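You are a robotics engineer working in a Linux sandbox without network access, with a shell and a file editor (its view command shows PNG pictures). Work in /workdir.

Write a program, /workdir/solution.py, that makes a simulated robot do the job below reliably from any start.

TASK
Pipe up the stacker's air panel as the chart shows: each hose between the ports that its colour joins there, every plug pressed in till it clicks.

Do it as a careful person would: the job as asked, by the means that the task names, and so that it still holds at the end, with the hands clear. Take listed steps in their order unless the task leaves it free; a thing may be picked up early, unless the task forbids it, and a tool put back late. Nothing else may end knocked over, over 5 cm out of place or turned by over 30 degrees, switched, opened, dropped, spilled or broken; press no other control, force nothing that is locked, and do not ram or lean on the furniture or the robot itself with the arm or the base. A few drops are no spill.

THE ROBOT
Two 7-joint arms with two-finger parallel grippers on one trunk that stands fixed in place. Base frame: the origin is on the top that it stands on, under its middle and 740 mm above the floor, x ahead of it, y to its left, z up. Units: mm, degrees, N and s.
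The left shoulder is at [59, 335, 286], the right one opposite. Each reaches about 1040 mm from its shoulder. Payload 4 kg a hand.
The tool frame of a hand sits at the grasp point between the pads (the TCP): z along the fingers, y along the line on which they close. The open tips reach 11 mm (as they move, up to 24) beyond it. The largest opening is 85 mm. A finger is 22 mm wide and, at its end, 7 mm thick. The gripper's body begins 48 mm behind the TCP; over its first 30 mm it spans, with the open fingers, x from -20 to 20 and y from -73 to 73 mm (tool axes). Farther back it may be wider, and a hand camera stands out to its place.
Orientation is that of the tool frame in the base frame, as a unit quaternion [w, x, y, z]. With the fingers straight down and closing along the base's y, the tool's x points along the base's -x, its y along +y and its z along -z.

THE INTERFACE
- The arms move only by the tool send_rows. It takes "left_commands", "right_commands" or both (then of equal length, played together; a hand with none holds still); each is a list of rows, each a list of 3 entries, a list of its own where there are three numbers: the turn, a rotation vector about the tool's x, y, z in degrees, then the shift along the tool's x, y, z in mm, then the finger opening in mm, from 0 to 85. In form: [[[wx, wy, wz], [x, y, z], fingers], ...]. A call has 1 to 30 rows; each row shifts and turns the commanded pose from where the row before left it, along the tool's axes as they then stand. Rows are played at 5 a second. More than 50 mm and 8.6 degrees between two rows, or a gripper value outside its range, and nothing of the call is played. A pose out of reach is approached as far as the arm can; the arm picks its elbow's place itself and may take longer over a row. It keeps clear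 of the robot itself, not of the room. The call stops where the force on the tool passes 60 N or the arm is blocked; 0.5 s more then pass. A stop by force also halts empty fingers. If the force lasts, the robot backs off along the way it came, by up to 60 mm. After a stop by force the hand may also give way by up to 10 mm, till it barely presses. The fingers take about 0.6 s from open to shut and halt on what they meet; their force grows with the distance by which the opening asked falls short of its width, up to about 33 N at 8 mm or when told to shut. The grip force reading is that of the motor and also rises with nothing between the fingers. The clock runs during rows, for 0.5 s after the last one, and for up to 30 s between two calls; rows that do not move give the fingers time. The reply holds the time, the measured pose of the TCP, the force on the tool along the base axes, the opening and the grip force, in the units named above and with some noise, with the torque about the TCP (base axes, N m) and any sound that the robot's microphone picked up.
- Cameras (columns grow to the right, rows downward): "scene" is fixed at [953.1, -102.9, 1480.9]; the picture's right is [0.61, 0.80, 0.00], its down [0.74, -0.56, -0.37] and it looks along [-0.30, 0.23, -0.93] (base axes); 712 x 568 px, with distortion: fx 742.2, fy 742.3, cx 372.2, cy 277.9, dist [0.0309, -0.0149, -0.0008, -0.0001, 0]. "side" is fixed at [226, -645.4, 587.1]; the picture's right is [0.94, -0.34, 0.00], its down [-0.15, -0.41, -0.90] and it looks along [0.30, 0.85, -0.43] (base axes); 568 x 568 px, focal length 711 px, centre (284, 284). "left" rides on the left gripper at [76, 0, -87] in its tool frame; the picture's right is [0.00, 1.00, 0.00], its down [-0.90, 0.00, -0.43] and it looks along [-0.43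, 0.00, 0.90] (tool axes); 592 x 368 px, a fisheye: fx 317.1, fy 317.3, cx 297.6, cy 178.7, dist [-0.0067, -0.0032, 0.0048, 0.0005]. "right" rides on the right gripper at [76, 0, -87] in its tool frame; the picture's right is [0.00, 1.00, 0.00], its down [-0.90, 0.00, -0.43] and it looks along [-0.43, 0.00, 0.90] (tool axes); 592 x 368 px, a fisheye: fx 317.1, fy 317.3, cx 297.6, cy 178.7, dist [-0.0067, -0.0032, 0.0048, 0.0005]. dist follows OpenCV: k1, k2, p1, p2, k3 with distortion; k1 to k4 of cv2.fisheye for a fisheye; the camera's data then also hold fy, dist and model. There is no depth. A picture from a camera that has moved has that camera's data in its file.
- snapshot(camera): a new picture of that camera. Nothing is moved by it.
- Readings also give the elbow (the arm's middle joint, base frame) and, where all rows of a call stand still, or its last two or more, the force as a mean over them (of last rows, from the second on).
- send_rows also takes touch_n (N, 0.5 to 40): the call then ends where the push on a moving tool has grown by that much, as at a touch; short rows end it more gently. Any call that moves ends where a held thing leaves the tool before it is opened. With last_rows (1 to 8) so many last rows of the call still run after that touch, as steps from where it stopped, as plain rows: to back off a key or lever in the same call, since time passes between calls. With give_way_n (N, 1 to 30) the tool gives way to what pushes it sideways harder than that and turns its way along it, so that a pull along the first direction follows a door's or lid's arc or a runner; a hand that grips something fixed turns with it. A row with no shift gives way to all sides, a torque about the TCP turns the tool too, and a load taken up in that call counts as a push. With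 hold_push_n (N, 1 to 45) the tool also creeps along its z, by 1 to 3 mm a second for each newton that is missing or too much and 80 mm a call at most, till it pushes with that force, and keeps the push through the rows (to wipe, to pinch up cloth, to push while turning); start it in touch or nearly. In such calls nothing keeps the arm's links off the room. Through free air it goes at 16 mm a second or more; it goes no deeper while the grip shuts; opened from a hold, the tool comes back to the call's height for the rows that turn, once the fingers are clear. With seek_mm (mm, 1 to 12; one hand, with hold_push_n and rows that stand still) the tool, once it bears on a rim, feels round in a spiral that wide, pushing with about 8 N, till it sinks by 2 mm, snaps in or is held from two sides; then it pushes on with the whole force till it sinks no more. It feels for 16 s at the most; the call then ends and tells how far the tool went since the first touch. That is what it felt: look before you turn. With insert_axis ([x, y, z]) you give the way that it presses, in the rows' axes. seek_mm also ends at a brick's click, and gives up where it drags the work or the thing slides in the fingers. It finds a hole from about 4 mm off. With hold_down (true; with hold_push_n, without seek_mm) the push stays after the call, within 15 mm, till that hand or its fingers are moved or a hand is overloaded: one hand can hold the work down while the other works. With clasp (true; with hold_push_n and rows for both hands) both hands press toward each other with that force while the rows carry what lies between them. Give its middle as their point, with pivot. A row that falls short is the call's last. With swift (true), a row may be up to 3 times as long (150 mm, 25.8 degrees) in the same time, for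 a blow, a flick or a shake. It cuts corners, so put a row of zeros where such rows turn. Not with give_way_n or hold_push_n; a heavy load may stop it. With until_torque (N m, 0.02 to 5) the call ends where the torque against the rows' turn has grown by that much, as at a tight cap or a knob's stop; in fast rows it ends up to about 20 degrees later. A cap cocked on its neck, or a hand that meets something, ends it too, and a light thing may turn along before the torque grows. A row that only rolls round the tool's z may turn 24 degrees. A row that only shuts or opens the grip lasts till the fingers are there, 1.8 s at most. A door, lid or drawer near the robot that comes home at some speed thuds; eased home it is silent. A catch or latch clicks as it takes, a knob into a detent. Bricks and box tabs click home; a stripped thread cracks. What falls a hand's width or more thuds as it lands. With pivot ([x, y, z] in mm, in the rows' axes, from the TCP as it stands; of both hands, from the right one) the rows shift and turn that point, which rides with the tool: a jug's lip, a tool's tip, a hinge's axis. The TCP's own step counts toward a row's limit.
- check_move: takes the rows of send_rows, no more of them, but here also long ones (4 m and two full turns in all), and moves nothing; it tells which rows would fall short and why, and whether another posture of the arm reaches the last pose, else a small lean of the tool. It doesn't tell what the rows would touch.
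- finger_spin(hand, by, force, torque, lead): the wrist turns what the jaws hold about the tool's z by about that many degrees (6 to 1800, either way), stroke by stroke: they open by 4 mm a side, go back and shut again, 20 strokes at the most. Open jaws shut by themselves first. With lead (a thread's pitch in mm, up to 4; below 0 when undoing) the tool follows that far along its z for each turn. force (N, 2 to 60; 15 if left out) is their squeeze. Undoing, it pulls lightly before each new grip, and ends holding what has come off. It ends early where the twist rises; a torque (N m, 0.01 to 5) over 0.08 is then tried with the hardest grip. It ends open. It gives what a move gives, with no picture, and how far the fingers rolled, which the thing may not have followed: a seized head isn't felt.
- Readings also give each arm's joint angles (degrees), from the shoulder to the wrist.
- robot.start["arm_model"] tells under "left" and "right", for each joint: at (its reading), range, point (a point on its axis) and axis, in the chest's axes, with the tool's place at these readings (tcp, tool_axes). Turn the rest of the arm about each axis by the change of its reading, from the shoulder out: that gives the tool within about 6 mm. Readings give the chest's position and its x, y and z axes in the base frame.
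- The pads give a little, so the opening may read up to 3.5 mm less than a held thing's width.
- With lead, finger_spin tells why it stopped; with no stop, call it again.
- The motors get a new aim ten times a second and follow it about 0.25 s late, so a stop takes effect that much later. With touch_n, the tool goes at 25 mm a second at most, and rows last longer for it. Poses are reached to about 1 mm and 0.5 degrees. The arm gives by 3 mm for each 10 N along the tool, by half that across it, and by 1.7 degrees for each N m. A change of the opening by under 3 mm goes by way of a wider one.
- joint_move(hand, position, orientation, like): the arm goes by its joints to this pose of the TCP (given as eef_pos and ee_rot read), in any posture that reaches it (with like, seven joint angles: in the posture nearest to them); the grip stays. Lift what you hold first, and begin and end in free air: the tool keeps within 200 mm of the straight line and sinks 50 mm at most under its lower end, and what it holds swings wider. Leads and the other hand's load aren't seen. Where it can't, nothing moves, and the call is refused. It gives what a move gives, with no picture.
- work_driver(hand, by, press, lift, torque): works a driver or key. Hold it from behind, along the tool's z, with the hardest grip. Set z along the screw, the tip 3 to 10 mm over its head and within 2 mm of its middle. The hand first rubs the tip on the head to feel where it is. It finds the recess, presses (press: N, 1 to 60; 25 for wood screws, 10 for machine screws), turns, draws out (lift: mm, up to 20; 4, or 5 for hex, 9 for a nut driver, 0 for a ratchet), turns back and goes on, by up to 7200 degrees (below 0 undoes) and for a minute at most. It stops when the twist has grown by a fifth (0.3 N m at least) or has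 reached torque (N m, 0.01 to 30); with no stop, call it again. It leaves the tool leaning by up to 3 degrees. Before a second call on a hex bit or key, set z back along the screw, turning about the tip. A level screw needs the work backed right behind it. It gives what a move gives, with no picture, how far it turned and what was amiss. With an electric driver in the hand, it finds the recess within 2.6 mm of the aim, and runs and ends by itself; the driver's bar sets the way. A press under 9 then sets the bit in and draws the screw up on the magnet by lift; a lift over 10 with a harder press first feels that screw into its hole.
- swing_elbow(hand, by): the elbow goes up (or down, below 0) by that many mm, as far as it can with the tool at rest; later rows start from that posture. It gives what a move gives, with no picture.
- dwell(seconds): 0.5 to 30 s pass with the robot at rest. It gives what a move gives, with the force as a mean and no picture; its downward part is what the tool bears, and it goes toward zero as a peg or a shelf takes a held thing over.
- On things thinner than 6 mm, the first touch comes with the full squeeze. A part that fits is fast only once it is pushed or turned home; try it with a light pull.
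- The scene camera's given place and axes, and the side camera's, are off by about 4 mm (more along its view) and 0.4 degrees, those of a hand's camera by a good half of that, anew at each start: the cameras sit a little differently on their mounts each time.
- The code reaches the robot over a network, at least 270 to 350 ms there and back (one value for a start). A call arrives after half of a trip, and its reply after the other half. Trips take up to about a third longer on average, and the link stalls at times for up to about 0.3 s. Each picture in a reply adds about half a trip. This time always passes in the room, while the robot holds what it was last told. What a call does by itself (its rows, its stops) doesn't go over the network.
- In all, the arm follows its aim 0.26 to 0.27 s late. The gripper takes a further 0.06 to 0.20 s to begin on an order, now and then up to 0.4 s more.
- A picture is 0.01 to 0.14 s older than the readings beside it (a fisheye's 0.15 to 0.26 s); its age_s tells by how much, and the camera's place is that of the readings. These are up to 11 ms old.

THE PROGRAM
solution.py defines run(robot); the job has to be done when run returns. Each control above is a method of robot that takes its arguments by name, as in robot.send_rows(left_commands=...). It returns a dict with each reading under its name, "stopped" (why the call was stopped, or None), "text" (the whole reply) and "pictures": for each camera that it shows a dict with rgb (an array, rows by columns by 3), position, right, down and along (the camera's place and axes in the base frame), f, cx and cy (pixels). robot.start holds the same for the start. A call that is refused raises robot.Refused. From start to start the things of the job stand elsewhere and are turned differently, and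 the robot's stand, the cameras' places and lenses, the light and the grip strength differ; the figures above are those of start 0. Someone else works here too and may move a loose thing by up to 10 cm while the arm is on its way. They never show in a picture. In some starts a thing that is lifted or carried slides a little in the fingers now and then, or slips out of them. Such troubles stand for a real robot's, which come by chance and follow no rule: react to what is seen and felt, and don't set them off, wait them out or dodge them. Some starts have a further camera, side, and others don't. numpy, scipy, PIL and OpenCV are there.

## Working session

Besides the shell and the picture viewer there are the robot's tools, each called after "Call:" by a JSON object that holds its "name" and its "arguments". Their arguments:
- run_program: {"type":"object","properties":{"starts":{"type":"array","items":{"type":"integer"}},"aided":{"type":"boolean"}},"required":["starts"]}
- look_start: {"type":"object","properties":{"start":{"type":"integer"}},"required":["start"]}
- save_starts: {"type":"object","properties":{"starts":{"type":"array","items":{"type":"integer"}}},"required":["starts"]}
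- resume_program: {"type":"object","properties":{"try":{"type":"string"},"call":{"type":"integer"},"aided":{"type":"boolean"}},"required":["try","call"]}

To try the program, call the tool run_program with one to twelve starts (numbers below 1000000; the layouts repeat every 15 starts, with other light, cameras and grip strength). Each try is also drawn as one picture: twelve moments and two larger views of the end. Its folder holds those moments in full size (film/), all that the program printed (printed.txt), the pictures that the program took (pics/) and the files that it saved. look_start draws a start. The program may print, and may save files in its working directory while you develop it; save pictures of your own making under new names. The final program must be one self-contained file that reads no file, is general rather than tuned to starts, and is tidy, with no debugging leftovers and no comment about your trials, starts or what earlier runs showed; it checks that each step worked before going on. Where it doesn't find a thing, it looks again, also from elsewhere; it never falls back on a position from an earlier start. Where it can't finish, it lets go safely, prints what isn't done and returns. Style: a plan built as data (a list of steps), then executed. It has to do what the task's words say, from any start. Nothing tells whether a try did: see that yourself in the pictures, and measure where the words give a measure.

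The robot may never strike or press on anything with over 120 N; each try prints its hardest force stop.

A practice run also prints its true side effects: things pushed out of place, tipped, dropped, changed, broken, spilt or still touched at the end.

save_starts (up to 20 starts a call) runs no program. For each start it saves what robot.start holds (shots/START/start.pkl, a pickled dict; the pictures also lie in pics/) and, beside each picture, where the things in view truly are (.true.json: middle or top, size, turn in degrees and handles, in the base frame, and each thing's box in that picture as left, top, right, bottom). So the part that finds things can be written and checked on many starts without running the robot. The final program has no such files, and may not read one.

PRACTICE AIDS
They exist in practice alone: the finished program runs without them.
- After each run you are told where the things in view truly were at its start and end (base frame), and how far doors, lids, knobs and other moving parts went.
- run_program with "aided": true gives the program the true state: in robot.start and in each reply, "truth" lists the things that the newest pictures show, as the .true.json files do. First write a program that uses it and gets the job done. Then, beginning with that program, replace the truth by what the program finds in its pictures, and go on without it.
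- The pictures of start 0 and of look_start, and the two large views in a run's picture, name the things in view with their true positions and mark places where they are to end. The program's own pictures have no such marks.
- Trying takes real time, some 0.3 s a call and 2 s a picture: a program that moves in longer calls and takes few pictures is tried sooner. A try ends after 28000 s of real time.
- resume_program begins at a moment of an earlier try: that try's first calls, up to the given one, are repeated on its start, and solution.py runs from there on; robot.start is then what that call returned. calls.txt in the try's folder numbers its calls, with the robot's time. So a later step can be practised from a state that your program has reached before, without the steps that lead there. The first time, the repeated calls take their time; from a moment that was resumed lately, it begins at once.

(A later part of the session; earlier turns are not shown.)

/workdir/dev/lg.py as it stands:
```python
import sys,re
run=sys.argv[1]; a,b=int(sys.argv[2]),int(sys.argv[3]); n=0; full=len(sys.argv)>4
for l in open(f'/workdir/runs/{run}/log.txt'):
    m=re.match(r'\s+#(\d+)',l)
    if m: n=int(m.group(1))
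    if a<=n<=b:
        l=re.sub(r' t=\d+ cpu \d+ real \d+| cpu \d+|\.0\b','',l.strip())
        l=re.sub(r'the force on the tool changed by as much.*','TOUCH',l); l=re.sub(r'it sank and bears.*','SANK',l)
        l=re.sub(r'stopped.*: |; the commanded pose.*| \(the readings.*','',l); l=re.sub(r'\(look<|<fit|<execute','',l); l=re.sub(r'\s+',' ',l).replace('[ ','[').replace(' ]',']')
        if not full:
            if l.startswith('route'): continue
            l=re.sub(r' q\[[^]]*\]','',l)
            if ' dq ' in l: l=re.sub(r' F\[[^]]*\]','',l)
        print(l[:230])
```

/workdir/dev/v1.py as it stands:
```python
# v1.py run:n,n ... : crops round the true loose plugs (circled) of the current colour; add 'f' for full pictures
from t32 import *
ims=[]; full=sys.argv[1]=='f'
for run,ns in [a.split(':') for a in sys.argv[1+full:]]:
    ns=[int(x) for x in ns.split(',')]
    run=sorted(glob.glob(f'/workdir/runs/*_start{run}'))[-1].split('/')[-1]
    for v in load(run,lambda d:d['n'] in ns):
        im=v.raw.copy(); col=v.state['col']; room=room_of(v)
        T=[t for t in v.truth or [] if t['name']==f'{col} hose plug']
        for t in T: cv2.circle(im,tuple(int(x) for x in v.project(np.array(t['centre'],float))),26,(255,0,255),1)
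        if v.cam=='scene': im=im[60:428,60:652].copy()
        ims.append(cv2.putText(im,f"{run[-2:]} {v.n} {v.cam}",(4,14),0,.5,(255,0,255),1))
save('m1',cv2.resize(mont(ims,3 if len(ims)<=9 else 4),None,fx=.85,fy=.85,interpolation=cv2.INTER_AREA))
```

View /workdir/dev/m1.png

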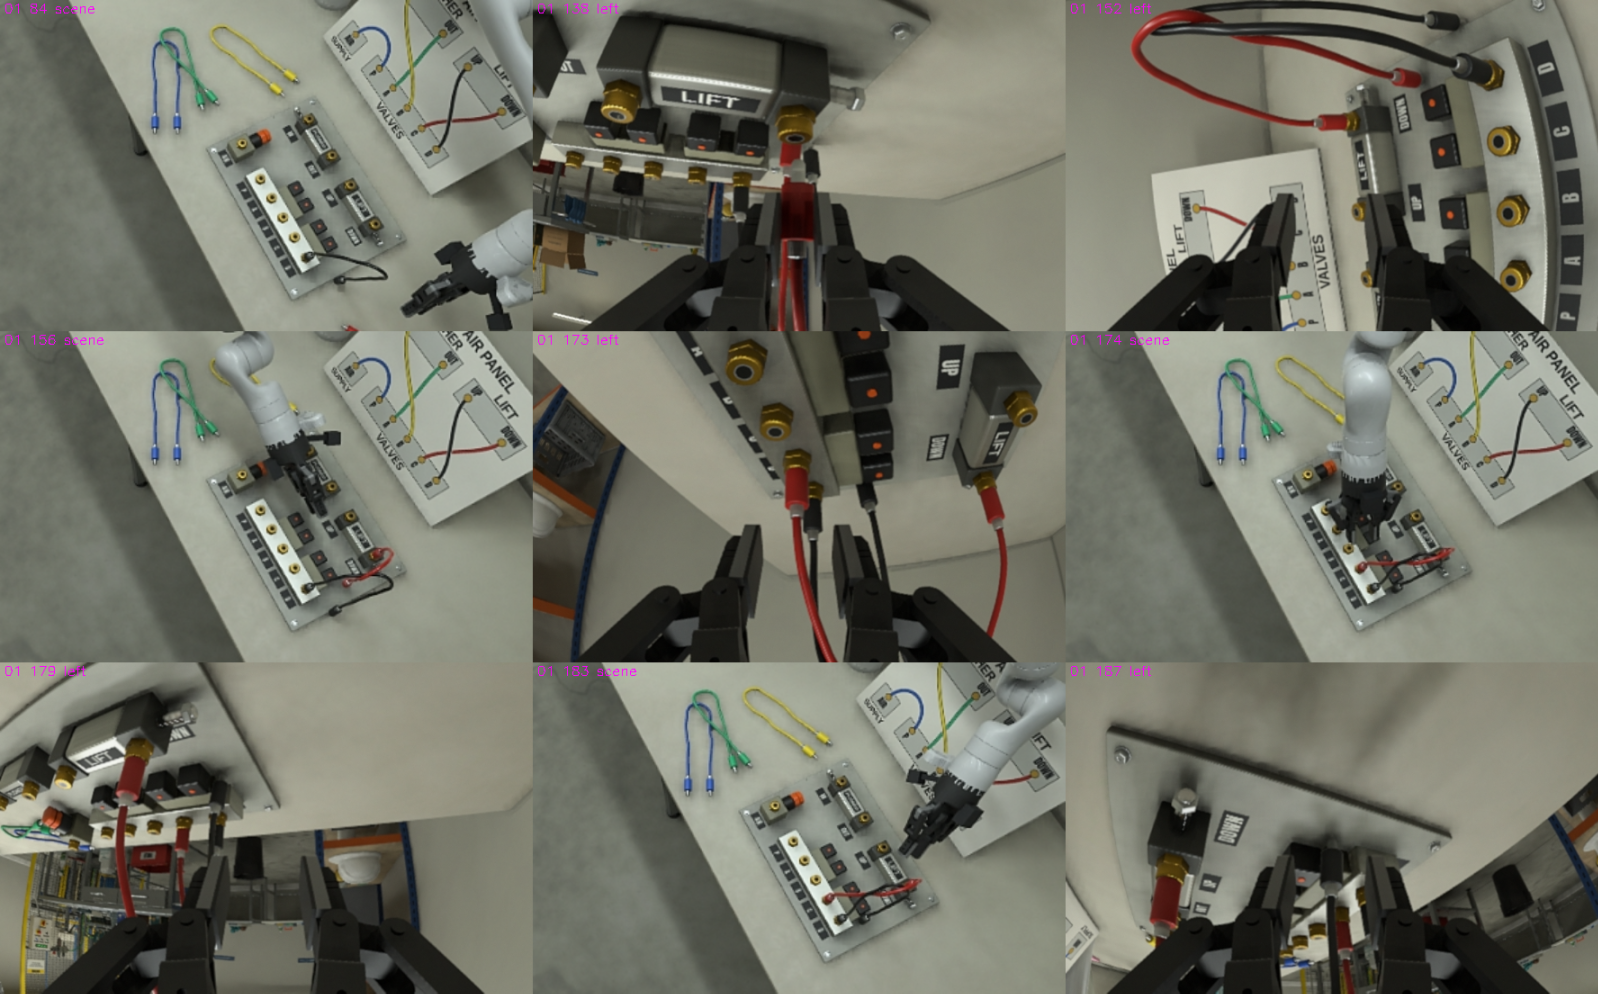

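```bash
cd /workdir/dev; python3 lg.py 017_start95 30 200 | cut -c1-190 | grep -v "in-hand\|^miss\|^txt\| dq \| r rows 0\|^refresh$\|refused"
```

```text
#36 l rows 30 p[500.6 520.5 63.7] F[0.3 -0.8 -0.5] w15.8
#37 l rows 2 p[507. 523.2 40.1] F[1.2 -0.2 0.2] w15.8
#38 l rows 4 touch=5 p[511.1 523.4 27.8] F[-0.1 0.3 -0.5] w15.8
#39 l rows 1 p[511. 523.5 27.9] F[0.1 -0.1 -0.1] w48.4
#40 l rows 7 touch=7 p[485.6 499.4 88.2] F[0. 0.1 -0.2] w48.4
#41 look left refresh<g) true [([509, 521, 8], 137, 90), ([455, 563, 8], 131, 90)]
refresh [510.3 523.5 7.8] ax[-68 -73 0] m0.95 v1f err[0.3 1.4 -0.2] tilt 90/90 | [455.3 565.4 7.9] ax[-75 -66 0] m0.93 v1f err[-0.9 1.4 -0.1] tilt 90/90
#42 look scene (scene<follow<locate) true [([509, 521, 8], 137, 90), ([455, 563, 8], 131, 90)]
first_plug black left cost 18.7 tilt 35 plug [41.7 247.1 7.8] x-from 2 -> D from 135 bend -102 top 208 27deg
#43 l rows 1 p[485.6 499.5 88.3] F[0.1 0.1 -0.1] w32.5
#49 look left refresh<g) true [([509, 521, 8], 137, 90), ([455, 563, 8], 131, 90)]
refresh [509.7 522.9 8.3] ax[-68 -73 1] m1.12 v2f err[-0.3 0.8 0.3] tilt 90/90 | [455. 564.8 8.] ax[-75 -66 -1] m1.08 v2f err[-1.1 0.9 -0.] tilt 90/90
#50 l rows 6 touch=12 p[520.1 532.6 48.4] F[-0.3 -0.2 0.3] w32.5
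#51 l rows 6 touch=6 p[519.3 534.1 26.3] F[0.3 -0.2 -1.1] w32.5
#52 l rows 1 p[519.2 534.1 26.2] F[-0.4 0.1 0.1] w16.2
#53 l rows 15 p[503.7 517.3 229.3] F[1.3 -1. -1.1] w16.2
#56 look left partner<g) true [([720, 383, 429], 90, 0), ([734, 464, 315], 86, 10)]
partner [733. 465.7 316.6] ax[0 -17 -98] m0.72 v1 az 81 true rel [14.6 80.9 -116.4] az 80
#58 look left partner<g) true [([720, 383, 429], 90, 0), ([734, 464, 315], 86, 10)]
partner [733. 465.7 316.6] ax[1 -17 -98] m0.72 v1 az 81 true rel [14.6 80.9 -116.4] az 80
turn False D from 135 bend -100 finish 7.3
#59 l rows 29 p[700.2 382.5 99.1] F[-0.9 -0.8 -1.1] w16.2
#60 look left partner<g) true [([719, 383, 82], 90, 1), ([734, 461, 24], 86, 6)]
partner [732.6 462.5 26.3] ax[0 -11 -99] m0.66 v1 az 80 true rel [15.8 78.6 -60.6] az 79
turn False D from 135 bend -100 finish 7.3
seat tool z [701.1 382.9 76.]
#61 l rows 2 touch=8 p[700.5 383.6 92.5] F[0.3 -0.5 -0.7] w16.2
#62 l rows 7 touch=5 p[701.5 382.3 83.] F[0.6 0.7 -2.] w16.2 TOUCH
#63 l rows 4 hold_=16 p[703.1 382.7 79.1] F[-3.5 0. 10.4] w16.2
#64 l rows 4 hold_=22 p[702.3 382.8 75.] F[-4.7 -0.1 17.2] w16.2 snap
#65 l rows 4 hold_=2 p[702. 382.7 75.3] F[3.6 0.6 3.9] w16.2
#66 l rows 1 p[702. 382.7 75.3] F[0.1 0.4 -0.2] w32.5
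#67 l rows 7 touch=7 p[642.5 383.8 112.2] F[0. 0. -0.4] w32.5
#68 look left press_in<seat_first) true [([721, 383, 59], 90, 0), ([735, 460, 24], 87, 2)]
refresh [735.6 460.9 25.3] ax[1 -1 -100] m0.66 v1 err[0.7 0.9 -0.2] tilt 1/2
#73 look left look_at<look_anew) true [([721, 383, 59], 90, 0), ([735, 460, 24], 87, 2)]
refresh [734. 459.9 26.1] ax[-1 -2 -100] m0.93 v2 err[-1. -0.1 0.6] tilt 1/2
#74 look scene (scene<follow<locate) true [([721, 383, 59], 90, 0), ([735, 460, 24], 87, 2)]
== fit red 2
refresh [816.9 500.8 8.1] ax[-79 -61 1] m1.00 v2f err[-0.3 0.9 0.1] tilt 90/90 | [847.2 462. 7.9] ax[-79 -61 0] m0.86 v1f err[1.1 0.1 -0.1] tilt 90/90
#75 look scene (scene<follow<locate) true [([845, 461, 8], 127, 90), ([816, 499, 8], 128, 90)]
first_plug None
staging red left cost 34.7 tilt -45 plug [236.5 -34.6 7.9] x-from -91 grip [19.7 0. -38.2] back 45 top [0. 0. 261.8] -> [-208.9 -98.2 8.] dir 180
#79 l rows 16 touch=8 p[848.8 441. 76.7] F[-0.2 0. -0.1] w32.5
#80 look left refresh<g) true [([845, 461, 8], 127, 90), ([816, 499, 8], 128, 90)]
refresh [816.7 500.9 8.1] ax[-79 -61 1] m1.11 v3f err[-0.5 1. 0.2] tilt 89/90 | [846.3 462.8 8.1] ax[-80 -61 0] m1.04 v2f err[0.1 0.9 0.1] tilt 90/90
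#81 l rows 7 touch=12 p[869.6 470.6 40.1] F[0.1 -0.8 -0.4] w32.5
#82 l rows 6 touch=6 p[880.7 482.8 27.9] F[-1. -1.8 3.6] w32.5
#83 l rows 1 p[880.3 484. 25.7] F[-0.2 -1.5 2.5] w4.6
#84 l rows 24 p[868.2 472.2 303.3] F[0.6 0. -0.4] w4.6
#86 l rows 30 p[596.9 126.2 65.8] F[-0.1 0.3 0.3] w4.6
#87 l rows 2 p[604.2 129.8 42.6] F[-1.1 -0.3 -0.4] w4.6
#88 l rows 4 touch=5 p[604. 129.2 29.1] F[0.2 -0.8 -0.2] w4.6
#89 l rows 1 p[604.2 128.9 29.6] F[0.5 -0.3 -0.2] w48.6
#90 l rows 7 touch=7 p[568.6 93.5 79.6] F[-0.7 0.6 0.5] w48.6
#91 look left refresh<g) true [([569, 89, 8], 127, 90), ([546, 112, 8], 135, 90)]
refresh [546.3 115.2 7.9] ax[-71 -71 -1] m0.89 v1f err[-0.8 2.2 -0.1] tilt 89/90 | [569.6 91. 8.] ax[-79 -61 0] m0.83 v1f err[-0.6 1.1 -0.] tilt 90/90
#92 look scene (scene<follow<locate) true [([569, 89, 8], 127, 90), ([546, 112, 8], 135, 90)]
first_plug red left cost 14.8 tilt 35 plug [-222.1 -100.6 8.] x-from -8 -> DOWN from -120 bend -102 top 208 27deg
#93 l rows 1 p[568.8 93.8 79.3] F[0. -0.1 0.2] w32.5
#96 look left refresh<g) true [([569, 89, 8], 127, 90), ([546, 112, 8], 135, 90)]
refresh [569.4 90.5 8.4] ax[-79 -61 1] m1.16 v2f err[-0.8 0.6 0.4] tilt 89/90
#97 l rows 6 touch=12 p[580.8 100.6 48.] F[0.2 -0.2 0.8] w32.5
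#98 l rows 6 touch=6 p[582.2 97.5 29.6] F[1.5 -0.6 1.9] w32.5
#99 l rows 1 p[581.1 98.2 28.1] F[0.4 -0.3 0.9] w15.9
#100 l rows 15 p[559.1 84. 230.7] F[0. 0.5 0.] w15.9
#103 look left partner<g) true [([617, 492, 289], -161, 1), ([540, 479, 182], -165, 11)]
partner [538.5 479. 185.5] ax[14 9 -99] m0.67 v1 az -170 true rel [-77.1 -13.8 -109.] az -170
#105 look left partner<g) true [([617, 492, 289], -161, 1), ([540, 479, 182], -165, 11)]
partner [538.2 479.1 185.4] ax[15 9 -99] m0.66 v1 az -170 true rel [-77.1 -13.8 -109.] az -170
turn True DOWN from -130 bend -96 finish 6.2
#106 l rows 1 p[622.2 473.2 304.9] F[0.4 0.1 -0.1] w15.9
#109 look left partner<g) true [([617, 492, 290], -171, 1), ([540, 479, 182], -165, 11)]
partner None true rel [-76.9 -12.8 -110.1] az -171
#111 look left partner<g) true [([617, 492, 290], -171, 1), ([540, 479, 182], -165, 11)]
partner None true rel [-76.9 -12.8 -110.1] az -171
turn False DOWN from -130 bend -96 finish 6.2
weigh 0.44
#120 l rows 17 p[617.5 473.7 108.9] F[0.8 -0.2 -0.2] w15.9
#121 look left partner<g) true [([616, 493, 94], -171, 1), ([545, 496, 32], -175, 10)]
partner [540.3 500.3 34.6] ax[-18 49 -85] m0.66 v1 az 175 true rel [-70.8 2.5 -63.1] az 178
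turn False DOWN from -130 bend -100 finish 7.5
seat tool z [618.3 472.7 85.3]
#122 l rows 2 touch=8 p[619. 472. 102.] F[0.4 -0.4 -0.5] w15.9
#123 l rows 7 touch=5 p[619.6 472.7 91.3] F[1.9 0.6 -2.7] w15.9 TOUCH
#124 l rows 4 hold_=16 p[619.8 472.5 85.3] F[-2.6 -2.5 10.3] w15.9 snap
#125 l rows 4 hold_=2 p[619.8 472.7 85.2] F[0.7 -0.5 2.9] w15.9
#126 l rows 1 p[618.9 472.5 83.1] F[0.5 -0. 0.5] w32.3
#127 l rows 9 touch=7 p[624.6 398.4 136.] F[-0.5 0. 0.7] w32.3
#128 look left press_in<seat_first) true [([618, 492, 70], -171, 0), ([573, 487, 31], -170, 15)]
#130 look left look_at<look_anew) true [([618, 492, 70], -171, 0), ([573, 487, 31], -170, 15)]
refresh [572.4 488.3 32.] ax[24 2 -97] m0.62 v1 err[-0.2 1.3 -0.5] tilt 14/15
refresh [572.4 488.3 32.] ax[24 2 -97] m0.62 v1 err[-0.2 1.3 -0.5] tilt 14/15
refresh [572.4 488.3 32.] ax[24 2 -97] m0.62 v1 err[-0.2 1.3 -0.5] tilt 14/15
refresh [572.4 488.3 32.] ax[24 2 -97] m0.62 v1 err[-0.2 1.3 -0.5] tilt 14/15
refresh [572.4 488.3 32.] ax[24 2 -97] m0.62 v1 err[-0.2 1.3 -0.5] tilt 14/15
#133 look left look_at<look_anew) true [([618, 492, 70], -171, 0), ([573, 487, 31], -170, 15)]
#135 look left look_at<look_anew) true [([618, 492, 70], -171, 0), ([573, 487, 31], -170, 15)]
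refresh [608.4 507.5 73.9] ax[-31 48 -82] m0.60 v2 err[-10.1 16.2 2.7] tilt 35/0
#139 look left look_at<look_anew) true [([618, 492, 70], -171, 0), ([573, 487, 31], -170, 15)]
#142 look left look_at<look_anew) true [([618, 492, 70], -171, 0), ([573, 487, 31], -170, 15)]
#146 look left look_at<look_anew) true [([618, 492, 70], -171, 0), ([573, 487, 31], -170, 15)]
#148 look left look_at<look_anew) true [([618, 492, 70], -171, 0), ([573, 487, 31], -170, 15)]
refresh [607.3 510.5 72.6] ax[-30 47 -83] m0.61 v2 err[-11.2 19.2 1.4] tilt 34/0
refresh [607.3 510.5 72.6] ax[-30 47 -83] m0.61 v2 err[-11.2 19.2 1.4] tilt 34/0
#150 look left look_at<look_anew) true [([618, 492, 70], -171, 0), ([573, 487, 31], -170, 15)]
refresh [609.8 488.6 88.2] ax[46 26 -85] m0.55 v2 err[-7.5 -3. 16.9] tilt 32/0
#152 look left look_at<look_anew) true [([618, 492, 70], -171, 0), ([573, 487, 31], -170, 15)]
#155 look left look_at<look_anew) true [([618, 492, 70], -171, 0), ([573, 487, 31], -170, 15)]
refresh [579. 510. 14.2] ax[-16 -99 -1] m0.41 v1f err[5.7 21.5 -16.8] tilt 89/15
#157 look left look_at<look_anew) true [([618, 492, 70], -171, 0), ([573, 487, 31], -170, 15)]
refresh [575. 499.6 26.6] ax[24 26 -93] m0.53 v2 err[2.4 13. -5.8] tilt 21/15
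refresh [575. 499.6 26.6] ax[24 26 -93] m0.53 v2 err[2.4 13. -5.8] tilt 21/15
#159 look left look_at<look_anew) true [([618, 492, 70], -171, 0), ([573, 487, 31], -170, 15)]
!! fit the red hose: no loose red plug can be made out
== fit black 2
refresh [733.8 459.8 26.] ax[-2 -2 -100] m0.95 v3 err[-1.3 -0.2 0.5] tilt 2/2
#160 look scene (scene<follow<locate) true [([721, 383, 59], 90, 0), ([735, 460, 24], 87, 2)]
second_plug None
shifting black left cost 152.7 tilt 15 plug [154.7 44.1 26.] x-from -135 grip [15.5 0. -109.5] back 105 top [5.3 -150.9 25.5] -> [53.5 -63.2 25.] dir -123
#163 l rows 10 touch=8 p[741.6 454.7 208.] F[-0.2 -0.4 0.1] w32.3
#164 look left refresh<g) true [([721, 383, 59], 90, 0), ([735, 460, 24], 87, 2)]
#165 l rows 7 touch=12 p[736.4 450.9 157.6] F[0.1 -0.3 0.8] w32.3
#166 l rows 6 touch=6 p[733.8 451.8 133.4] F[0. 0.1 0.8] w32.3
#167 l rows 1 p[733.8 452. 133.5] F[-0. -0. 0.7] w0
!! fit the black hose: the fingers closed to 0 mm, not on the black plug
#168 l rows 1 p[733.8 452. 133.7] F[-0.1 -0.2 0.7] w32.2
#169 l rows 13 touch=7 p[732.3 451.6 264.1] F[-0.7 0.8 0.6] w32.2
== fit black 2
#170 look left refresh<g) true [([721, 383, 59], 90, 1), ([734, 459, 24], 87, 2)]
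#171 l rows 7 touch=7 p[733.4 451.3 335.] F[-0.7 -0.2 0.4] w32.2
#175 look left look_at<look_anew) true [([721, 383, 59], 90, 1), ([734, 459, 24], 87, 2)]
#177 look left look_at<look_anew) true [([721, 383, 59], 90, 1), ([734, 459, 24], 87, 2)]
refresh [732.7 460.2 25.6] ax[-1 -6 -100] m0.61 v2 err[-1.3 1.2 0.1] tilt 3/2
#179 look left look_at<look_anew) true [([721, 383, 59], 90, 1), ([734, 459, 24], 87, 2)]
refresh [732.9 460.5 25.7] ax[2 -1 -100] m0.65 v2 err[-1. 1.4 0.2] tilt 2/2
#180 look scene (scene<follow<locate) true [([721, 383, 59], 90, 1), ([734, 459, 24], 87, 2)]
second_plug None
shifting black left cost 111.5 tilt 55 plug [154.6 45.1 25.7] x-from -135 grip [12.5 0. -121.6] back 105 top [-18.7 -157.4 24.4] -> [53.5 -63.2 25.] dir 33
#182 l rows 6 touch=8 p[720.8 405.7 201.3] F[0.3 0.1 -0.1] w32.2
#183 look left refresh<g) true [([721, 383, 59], 90, 1), ([734, 459, 24], 88, 2)]
refresh [732.6 459.8 26.] ax[2 -3 -100] m0.63 v3 err[-1.3 0.8 0.5] tilt 2/2
#184 l rows 7 touch=12 p[730.9 437.4 161.] F[0.5 -0.3 -0.6] w32.2
#185 l rows 6 touch=6 p[732.6 453. 144.2] F[1. -0.6 1.3] w32.2
#186 l rows 1 p[732.7 453. 143.8] F[-0.1 0.6 1.3] w12.1
#187 l rows 30 p[774. 337.3 326.4] F[-0.2 0.4 -0.8] w1.6 pop
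#188 l rows 18 p[728.5 315.3 170.5] F[0.5 0.3 -0.9] w1
!! fit the black hose: carrying the black plug failed: it left the fingers
#189 l rows 1 p[728.7 315.5 170.5] F[-0. -0.2 -0.3] w31.9
#190 l rows 7 touch=7 p[724.1 317.8 240.9] F[-0.1 0. 0.6] w31.9
== fit black 2
== check
#193 look left look_at<look_anew) true [([750, 286, 8], -128, 90), ([782, 309, 9], -162, 94)]
checked {'blue': 0, 'green': 0, 'yellow': 0, 'red': 1, 'black': 0}
#194 look scene (scene<leads<locate) true [([750, 286, 8], -128, 90), ([782, 309, 9], -162, 94)]
#196 look left look_at<look_anew) true [([750, 286, 8], -128, 90), ([782, 309, 9], -162, 94)]
#198 look left look_at<look_anew) true [([750, 286, 8], -128, 90), ([782, 309, 9], -162, 94)]
refresh [750.1 284. 7.9] ax[-79 61 0] m0.97 v1f err[-1.1 -1. -0.1] tilt 90/90 | [781.5 306.8 8.] ax[-32 95 0] m0.79 v1f err[-1. -0.8 -1.] tilt 90/94
#200 look left look_at<look_anew) true [([750, 286, 8], -128, 90), ([782, 309, 9], -162, 94)]
refresh [750.1 284.5 8.2] ax[-79 62 0] m0.96 v2f err[-1.1 -0.6 0.2] tilt 90/90 | [781.6 307.3 8.4] ax[-31 95 2] m0.94 v2f err[-0.8 -0.3 -0.5] tilt 89/94
```

```bash
cd /workdir/dev; python3 v1.py f 95:121,128,130,133,135,139,142,146,148,155,157,160
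```

```text
(no output)
```

View /workdir/dev/m1.png

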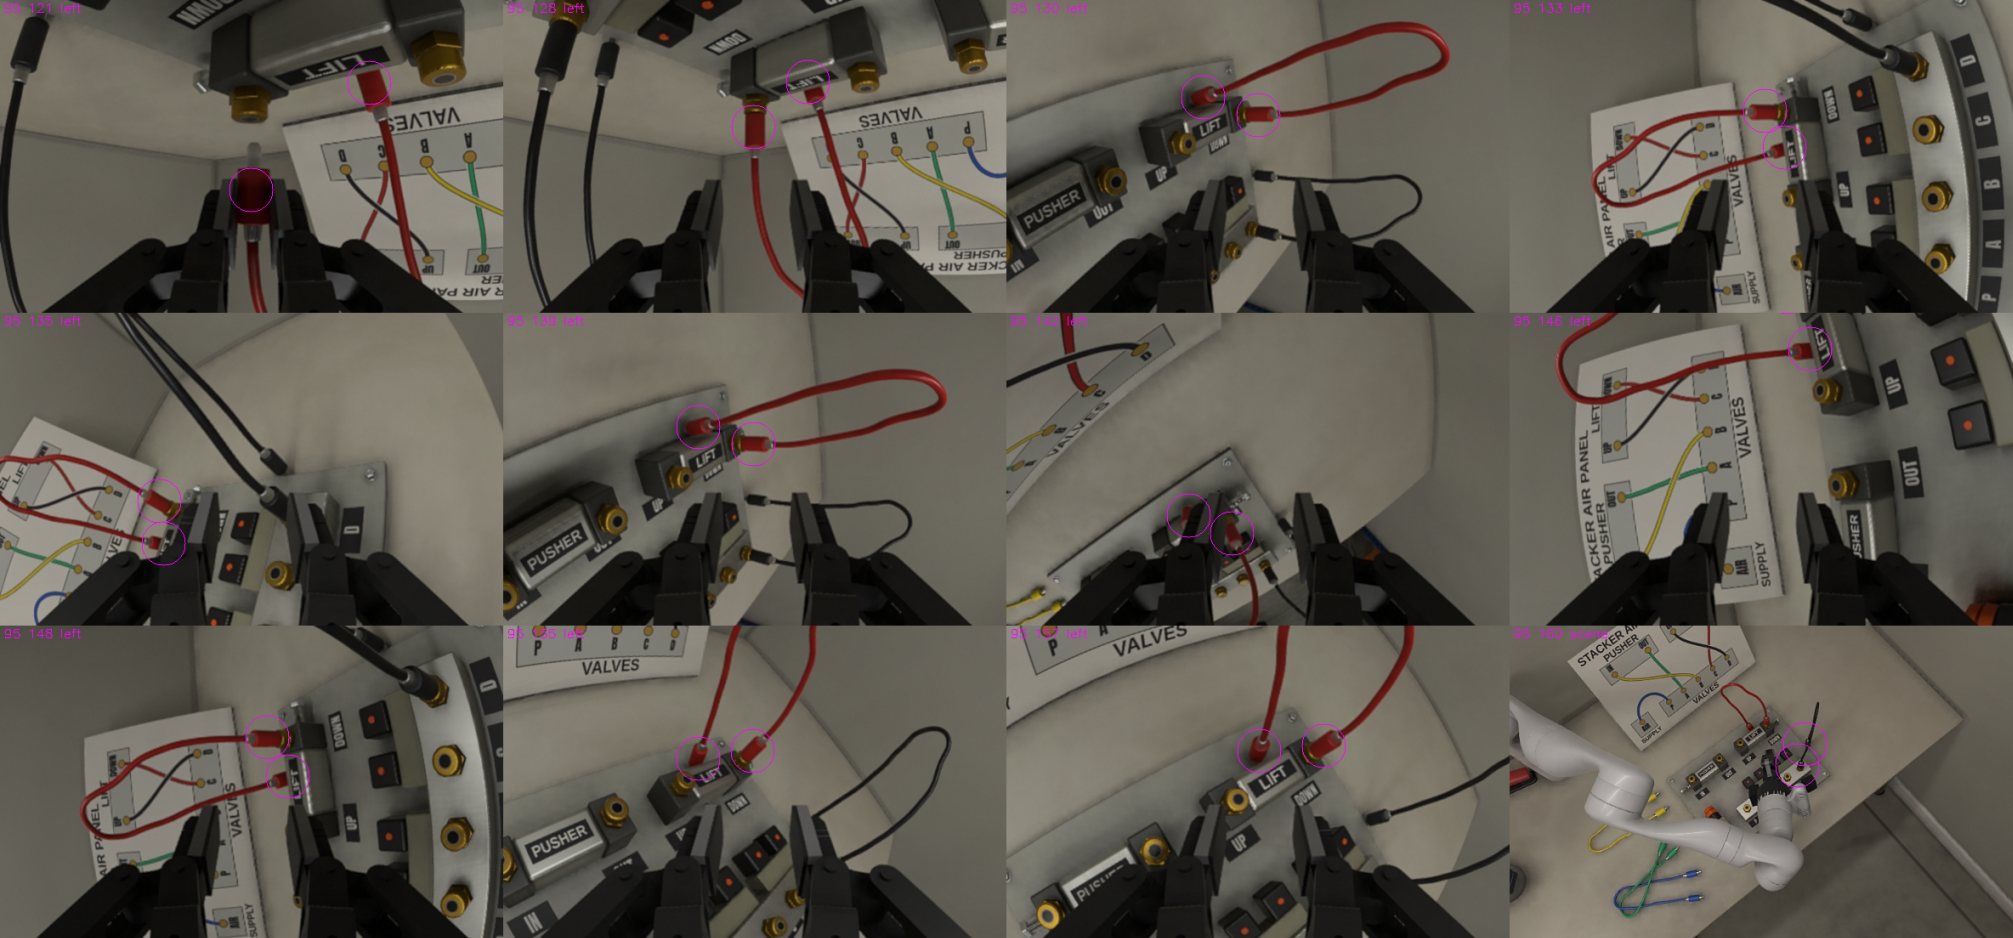

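```bash
cd /workdir/dev; cat src/50_plugs.py src/55_seek.py; sed -n 1,95p src/40_view.py | grep -v "^$" | head -120
```

```text
# ---------------------------------------------------------------- finding the plugs

def plug_match(view, colour, middles, axes):
    """How well plugs at these places explain a picture, up to about 1; what is hidden counts for nothing."""
    sight = unit(middles - view.pose.p)
    facing = dot(sight, axes)[:, None, None]
    side = unit(np.cross(axes, sight))[:, None]
    depth = np.cross(axes[:, None], side)
    ahead = np.cross(sight[:, None], side)
    step = np.maximum(1.3, 1.1 * view.pixel_size(middles))[:, None, None]

    # Six parts of four pairs of points each, one point on the plug's colour and one off it: the sleeve's
    # two sides, its two ends where nipple and ferrule leave them free, the hose, and the sleeve's middle.
    across, along = (v[:, None] for v in grid([-1.0, 1.0], [-9.5, -3.0, 3.0, 9.5]))
    outline, outward = [along * axes[:, None] + SLEEVE_RADIUS * across * side], [across * side]
    end, across = (v[:, None] for v in grid([-1.0, 1.0], [-0.78, -0.65, 0.65, 0.78]))
    bulge = end * np.sqrt(1 - across ** 2) * np.sign(facing)
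    outline.append(end * SLEEVE_HALF * axes[:, None] + SLEEVE_RADIUS * (across * side + bulge * depth))
    outward.append(end * ahead)
    outline, outward = np.concatenate(outline, 1), np.concatenate(outward, 1)
    along, across = (v[:, None] for v in grid([-28.0, -35.0], [-1.0, 1.0]))
    hose, flank = along * axes[:, None], across * (HOSE_RADIUS + 2.5 + step) * side
    core = np.array([[-8.0], [-3.0], [3.0], [8.0]]) * axes[:, None]
    front = np.array([[21.0], [25.0], [29.0], [33.0]]) * axes[:, None]
    inside = np.concatenate([outline - step * outward, hose, core], 1)
    outside = np.concatenate([outline + step * outward, hose + flank, front], 1)
    values = view.sample(view.layer(colour) + 2 * view.free, middles[:, None] + np.stack([inside, outside]))
    seen = (values.min(0) >= 1.999).reshape(-1, 6, 4)
    parts = (contrast(colour, *(values - 2)).reshape(-1, 6, 4) * seen).sum(-1) / 4
    share = seen.mean(-1)
    worst = np.where(share > 0.4, parts / np.maximum(share, 0.4), 1).min(-1)
    return 0.65 * parts.mean(-1) + 0.35 * worst * share.mean(-1)


def trail(view, plug):
    """How clearly a picture shows a hose that leaves the plug, from 0 to 1; what is hidden counts for half."""
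    root, back = view.project(plug.at(np.array([-23.0, -24.0]))) @ [1, 1j]
    size = view.pixel_size(plug.middle)
    stretch = np.clip(abs(back - root) * size, 0.6, 1.0) / size
    lean, bend = (v[:, None] for v in grid(np.radians(np.arange(-24, 25, 8)), np.radians(np.arange(-10, 11, 2))))
    course = np.exp(1j * (np.angle(back - root) + lean + bend * np.arange(12)))
    flank = 1j * course * ((HOSE_RADIUS + 3) / size + 1)
    points = root + 5 * stretch * np.cumsum(course, 1) + np.array([0, 1, -1])[:, None, None] * flank
    values = values_at(view.layer(plug.colour) + 2 * view.free, np.stack([points.real, points.imag], -1)) - 2
    ridge = contrast(plug.colour, values[0], values[1:].max(0)).clip(0, 0.7) / 0.7
    return np.where(values.min(0) > -0.001, ridge, 0.5).mean(1).max()


def refine(score, plug, spread):
    """The plug near this one with the highest score, which becomes its match."""
    R = frame(plug.axis, UP if plug.lying else [1, 0, 0])

    def unpack(x):
        return plug.middle + x[..., :3], unit(np.insert(np.radians(x[..., 3:]), 2, 1.0, -1) @ R.T)

    x, match = anneal(lambda x: score(*unpack(x)), np.zeros(5), spread, 8, 72)
    return Plug(plug.colour, *unpack(x), match)


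def distinct(plugs, view, gap=11.0):
    """The best matching plugs first, without those that show in the same place as a better one."""
    kept = []
    for plug in sorted(plugs, key=lambda p: -p.match):
        sight = plug.middle - view.pose.p
        if all(norm(np.cross(sight, unit(other.middle - view.pose.p))) > gap for other in kept):
            kept.append(plug)
    return kept


def likeliest(view, colour, middles, axes, most):
    """Those of these plugs that a picture bears out best."""
    match = plug_match(view, colour, middles, axes)
    plugs = distinct([Plug(colour, middles[i], axes[i], match[i]) for i in np.argsort(-match)[:600]], view)[:5 * most]
    return sorted(plugs, key=lambda plug: -plug.match - 0.6 * trail(view, plug))[:most]


def spot_lying(view, colour, allowed, most=3):
    """The plugs that seem to lie flat on the bench in a picture, at allowed places."""
    size = abs(view.pose.p[2]) / view.f[0] * 1.15
    middles = view.on_level(peaks(view.layer(colour), SLEEVE_RADIUS / size, 0.06, 150), SLEEVE_RADIUS)
    middles = middles[allowed(middles)]
    if not len(middles):
        return []
    index, yaw, along = grid(np.arange(len(middles)), np.arange(0, 360, 15), [-4, 0, 4])
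    plugs = likeliest(view, colour, middles[index] + along[:, None] * heading(yaw), heading(yaw), most)
    return [refine(functools.partial(plug_match, view, colour), plug, [3, 3, 1e-6, 1e-6, 8]) for plug in plugs]


def leaning(*rings):
    """Axes in rings round the downward one, each ring given by its angle from that and its number of axes."""
    return np.concatenate([heading(np.arange(n) * 360 / n) * np.sin(np.radians(angle)) - UP * np.cos(np.radians(angle))
                           for angle, n in rings])


def spot_anywhere(view, colour, allowed, most=3):
    """The plugs, at any height and slope, that a picture seems to show at allowed places."""
    middles = []
    for radius in (7, 11, 17):
        places = view.pose.p + view.rays(peaks(view.layer(colour), radius, 0.06, 300))[:, None] * np.geomspace(95, 460, 13)[:, None]
        middles.append(places[allowed(places)][:250])
    middles = np.concatenate(middles)
    if not len(middles):
        return []
    axes = leaning((0, 1), (18, 6), (42, 10), (66, 14), (90, 20), (118, 12), (150, 6))
    i, j = grid(np.arange(len(middles)), np.arange(len(axes)))
    return [refine(functools.partial(plug_match, view, colour), plug, [5, 5, 5, 14, 14])
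            for plug in likeliest(view, colour, middles[i], axes[j], most)]


def spot(view, colour, room, allowed):
    """The plugs that a hand's picture shows at allowed places, measured, the clearest first."""
    guesses = spot_lying(view, colour, allowed) + spot_anywhere(view, colour, allowed)
    plugs = [settle([view], plug, room) for plug in guesses if plug.match > 0.35]
    return distinct([plug for plug in plugs if allowed(plug.middle[None])[0]], view)


def settle(views, plug, room):
    """Measures a plug; as lying flat on the bench or the plate unless the pictures tell otherwise."""
    eye = views[-1].pose.p
    sight = unit(plug.middle - eye)
    best = measure(views, plug)
    if len(views) == 1:
        mirrored = Plug(plug.colour, best.middle, best.axis - 2 * (best.axis @ sight) * sight)
        best = min(best, measure(views, mirrored), key=lambda fit: fit.misfit + 25 * fit.axis[2] ** 2 * (1 - fit.axis[2] ** 2))
    if best.middle[2] < 35 and sight[2] < -0.2:
        level = SLEEVE_RADIUS + min(room.ground(best.middle), PANEL_BLOCKS[0, 4])
        middle = best.middle + (len(views) == 1) * sight * (level - best.middle[2]) / sight[2]
        flat = measure(views, Plug(plug.colour, middle, unit(best.axis - sight * best.axis[2] / sight[2])), level)
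        if flat.misfit < best.misfit + 18:
            return flat
    return best


def follow_up(view, known, fresh, room):
    """A known plug measured anew with one more picture, in which these plugs were spotted; None if it isn't there."""
    sight = view.pose.p - known.middle
    views = [old for old in known.views if angle_between(old.pose.p - known.middle, sight) > 15][-2:] + [view]
    starts = [known] + [plug for plug in fresh if norm(plug.middle - known.middle) < 25]
    fits = [fit for fit in (settle(views, start, room) for start in starts) if fit.agreed]
    if not fits and certain(known) and any(norm(np.cross(plug.middle - known.middle, unit(sight))) < 4 for plug in starts[1:]):
        return replace(known, views=views)
    return min(fits, key=lambda fit: fit.misfit, default=None)


def certain(plug):
    """Whether a plug is known well enough to reach for it: seen lying flat, or from two sides."""
    sights = np.array([view.pose.p - plug.middle for view in plug.views]).reshape(-1, 3)
    spread = angle_between(sights[:, None], sights).max(initial=0)
    return plug.match > CLEAR_MATCH and (spread > 28 or plug.flat and norm(sights).min() < 330)


# ---------------------------------------------------------------- seeking a plug among look-alikes, in several pictures at once

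SURFACE = np.array(  # on sleeve, ferrule and hose: radius, angle from the side that faces the camera, place along the plug
    [(SLEEVE_RADIUS, angle, along) for angle in (-50, 50, 0) for along in (-11, -4.5, 2.5, 9)]
    + [(5, 0, -17.5), (5, 0, -21), (HOSE_RADIUS, 0, -25.5), (HOSE_RADIUS, 0, -29)], float)


def pattern_match(view, colour, middles, axes):
    """How well a picture shows an even sleeve, a bright ferrule and a hose at these places: up to 1, and 0 if hidden."""
    axes, eye = axes[:, None], unit(view.pose.p - middles)[:, None]
    side = unit(np.cross(axes, eye))
    near, gap = np.cross(side, axes), 1.1 + 1.2 * view.pixel_size(middles)[:, None, None]
    radius, angle, along = SURFACE.T[..., None]
    tail = np.array([[-28.0], [-34.0]]) * axes
    parts = [along * axes + radius * (np.cos(np.radians(angle)) * near + np.sin(np.radians(angle)) * side),
             along[:8] * axes + np.sign(angle[:8]) * (SLEEVE_RADIUS + gap) * side,
             SLEEVE_HALF * axes + SLEEVE_RADIUS * near + gap * np.cross(eye, side),
             tail, tail + (HOSE_RADIUS + gap) * side, tail - (HOSE_RADIUS + gap) * side]
    values = view.sample(view.layer(colour) + 2 * view.free, middles[:, None] + np.concatenate(parts, 1)) - 2
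    sleeve, ferrule, root, beside, beyond, hose, left, right = np.split(values, [12, 14, 16, 24, 25, 27, 29], 1)
    level = np.median(sleeve, 1)[:, None]
    signs = [ramp(sleeve, 0.25, 0.55) - ramp(np.abs(sleeve - level), 0, 0.25), ramp(sleeve[:, :8] - beside, 0, 0.25),
             0.2 * ramp(sleeve[:, 11:] - beyond, 0, 0.25), 0.5 * ramp(level - ferrule, 0.05, 0.4),
             0.5 * ramp(root - ferrule[:, 1:], 0.05, 0.4), 0.6 * (ramp(hose - np.maximum(left, right), 0.03, 0.3) - ramp(hose, 0.5, 0.2))]
    return (values.min(1) > -0.001) * np.maximum(-0.33, (sum(sign.mean(1) for sign in signs) - 2) / 1.8)


def hose_ends(view, colour):
    """How much each pixel looks like the place where a hose enters a bright ferrule with a sleeve behind it."""
    if (colour, "ends") not in view.layers:
        padded, best = np.pad(view.layer(colour), 50), np.zeros_like(view.free)
        for scale, angle in zip(*grid([0.8, 1.15, 1.65, 2.3], np.radians(np.arange(0, 360, 15)))):
            places = scale * np.exp(1j * angle) * np.array([-3.5, -8, -12, -9 + 6j, -9 - 6j, 2.5, 14 + 4j, 14 - 4j, 19])
            values = [padded[50 + y:, 50 + x:][:best.shape[0], :best.shape[1]] for x, y in np.rint([places.real, places.imag]).astype(int).T]
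            hose, sleeve = np.min(values[:3], 0), np.min(values[6:], 0)
            ridge = np.minimum(2 * hose - values[3] - values[4], 3 * (hose - np.maximum(values[3], values[4])) + 0.25)
            best = np.maximum(best, np.minimum(np.minimum(hose, sleeve) - values[5], ridge))
        view.layers[colour, "ends"] = cv2.dilate(ramp(best, 0.05, 0.4), np.ones((3, 3), np.uint8))
    return view.layers[colour, "ends"]


def spot_upright(view, colour, middle):
    """A plug that hangs or stands about an arch's span from this place, or None."""
    def score(middles, axes):
        return plug_match(view, colour, middles, axes) + pattern_match(view, colour, middles, axes)

    azimuth, span, height = grid(np.arange(0, 360, 2), np.arange(55, 126, 5), np.arange(-24, 25, 4))
    middles = middle + span[:, None] * heading(azimuth) + height[:, None] * UP
    middles = middles[np.argsort(-view.sample(hose_ends(view, colour), middles + ROOT_LENGTH * UP)
                                 - view.sample(view.layer(colour), middles))[:3000]]
    scores = score(middles, np.tile(-UP, (len(middles), 1)))
    guesses = distinct([Plug(colour, middles[i], -UP, scores[i]) for i in np.argsort(-scores)[:300]], view)[:5]
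    plug = max((refine(score, guess, [3, 3, 3, 8, 8]) for guess in guesses), key=lambda plug: plug.match)
    return plug if plug.match > 1.15 else None


def seek(views, anchor, allowed):
    """The loose plug near this seated one that the pictures together speak for most, with those that bear it out; or None."""
    colour, span = anchor.colour, np.arange(-170, 171, 2.5)

    def matches(middles, axes):
        return np.array([pattern_match(view, colour, middles, axes)
                         * (norm(np.cross(anchor.middle - middles, unit(middles - view.pose.p))) > 9) for view in views])

    def score(middles, axes):
        return matches(middles, axes).sum(0)

    ends = np.stack(grid(span + anchor.middle[0], span + anchor.middle[1], np.arange(6, 125, 2.5)), -1)
    ends = ends[norm(ends - anchor.root) > 12]
    ends = ends[np.argsort(-sum(view.sample(hose_ends(view, colour), ends) for view in views))[:1500]]
    axes = leaning((0, 1), (14, 6), (28, 12), (44, 14), (62, 14), (85, 16))
    middles = ends[:, None] + (ROOT_LENGTH - 1) * axes
    i, j = np.nonzero(allowed(middles))
    guesses = [Plug(colour, middles[i[k], j[k]], axes[j[k]]) for k in np.argsort(-score(middles[i, j], axes[j]))[:200]] if len(i) else []
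    plugs = sorted((refine(score, guess, [3, 3, 3, 8, 8]) for guess in apart(guesses, 9)[:8]), key=lambda plug: -plug.match)
    if not plugs or plugs[0].match < 1:
        return None
    plug, rival = plugs[0], max((other.match for other in plugs if norm(other.middle - plugs[0].middle) > 12), default=0)
    plug.views = [view for view, match in zip(views, matches(plug.middle[None], plug.axis[None])[:, 0]) if match > 0.3]
    plug.match = min(1, 0.45 + 0.3 * (plug.match - max(rival, 0.9)))
    fit = measure(plug.views, plug) if len(plug.views) > 1 else plug
    if norm(fit.middle - plug.middle) < 5 and angle_between(fit.axis, plug.axis) < 8:
        plug.middle, plug.axis = (plug.middle + fit.middle) / 2, unit(plug.axis + fit.axis)
    return plug


# ---------------------------------------------------------------- pictures
class Mount:
    """What is learnt about one camera: how it really sits, and the colour it gives the bench."""
    def __init__(self, spread):
        self.spread = np.array(spread, float)
        self.tints = []
        self.learn(np.zeros(6))
    def learn(self, error):
        self.error, self.correction = error, small_pose(error)
class View:
    """One picture with the geometry of its camera."""
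    def __init__(self, picture, mount, tool=None, opening=None):
        self.mount, self.tool, self.opening = mount, tool, opening
        u, _, v = np.linalg.svd(np.array([picture["right"], picture["down"], picture["along"]], float).T)
        self.given = Pose(np.array(picture["position"], float), u @ v)
        self.f = np.array([picture["f"], picture.get("fy", picture["f"])], float)
        self.centre = np.array([picture["cx"], picture["cy"]], float)
        self.k = np.array(picture.get("dist", np.zeros(5)), float)
        self.fisheye = picture.get("model") == "fisheye"
        rgb = np.asarray(picture["rgb"], np.float32)
        self.rgb = rgb / self._bench_colour(rgb)
        self.layers = {}
        self.free = self._past_fingers()
    def _bench_colour(self, rgb):
        pixels = rgb[::3, ::3].reshape(-1, 3) + 1
        grey = pixels.mean(1)
        pale = np.ptp(pixels, axis=1) < 0.4 * grey
        low, high = np.percentile(grey[pale], (60, 95))
        colour = np.median(pixels[pale & (grey >= low) & (grey <= high)], 0)
        self.mount.tints.append(colour / colour.mean())
        return (np.median(self.mount.tints, 0) * colour.mean()).astype(np.float32)
    def _past_fingers(self):
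        """One where the picture shows the room, zero where it shows the hand that carries the camera."""
        free = np.ones(self.rgb.shape[:2], np.float32)
        if self.tool is not None:
            h, tip = self.opening / 2, finger_reach(self.opening)
            parts = ([(11, h, tip), (11, h + 8, tip), (11, h, tip - 38), (11, h + 15, tip - 38), (11, h + 12, tip - 14)],
                     [(20, h + 2, tip - 40), (14, h + 38, tip - 48), (14, h / 2 + 56, -84), (20, 6, -84)],
                     [(30, 0, -70), (30, 30, -70), (30, 0, -80), (30, 30, -80)])
            for corners, side in itertools.product(parts, (1, -1)):
                points = self.tool.points([(x * s, y * side, z) for x, y, z in corners for s in (1, -1)])
                cv2.fillConvexPoly(free, cv2.convexHull(self.project(points).round().astype(np.int32)), 0)
        return free
    @property
    def pose(self):
        return self.given * self.mount.correction
    def _distort(self, n):
        k, x, y = self.k, n[..., :1], n[..., 1:]
        r2 = x * x + y * y
        if self.fisheye:
            return n * (1 + r2 * (k[0] + r2 * (k[1] + r2 * (k[2] + r2 * k[3]))))
        skew = np.concatenate([2 * k[2] * x * y + k[3] * (r2 + 2 * x * x), k[2] * (r2 + 2 * y * y) + 2 * k[3] * x * y], -1)
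        return n * (1 + r2 * (k[0] + r2 * (k[1] + r2 * k[4]))) + skew
    def project(self, points, pose=None):
        c = (pose or self.pose).local(points)
        if self.fisheye:
            r = np.hypot(c[..., :1], c[..., 1:2]) + 1e-9
            n = c[..., :2] / r * np.minimum(np.arctan2(r, c[..., 2:]), 1.6)
        else:
            n = np.clip(c[..., :2] / np.maximum(c[..., 2:], 1), -1.5, 1.5)
        return self._distort(n) * self.f + self.centre
    def rays(self, pixels):
        seen = (np.asarray(pixels, float) - self.centre) / self.f
        n = seen.copy()
        for _ in range(6):
            n += seen - self._distort(n)
        r = norm(n)[..., None] + 1e-9
        c = np.concatenate([n * np.sin(r) / r, np.cos(r)] if self.fisheye else [n, np.ones_like(r)], -1)
        return unit(c) @ self.pose.R.T
    def on_level(self, pixels, z):
        """Where these pixels' rays meet the level z."""
        rays, eye = self.rays(pixels), self.pose.p
        return eye + rays * (z - eye[2]) / np.minimum(rays[..., 2:], -1e-3)
    def shows(self, points):
        return self.sample(self.free, points) > 0.99
    def sample(self, layer, points):
        """The layer's values at the places where these points show."""
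        return values_at(layer, self.project(points))
    def pixel_size(self, points):
```

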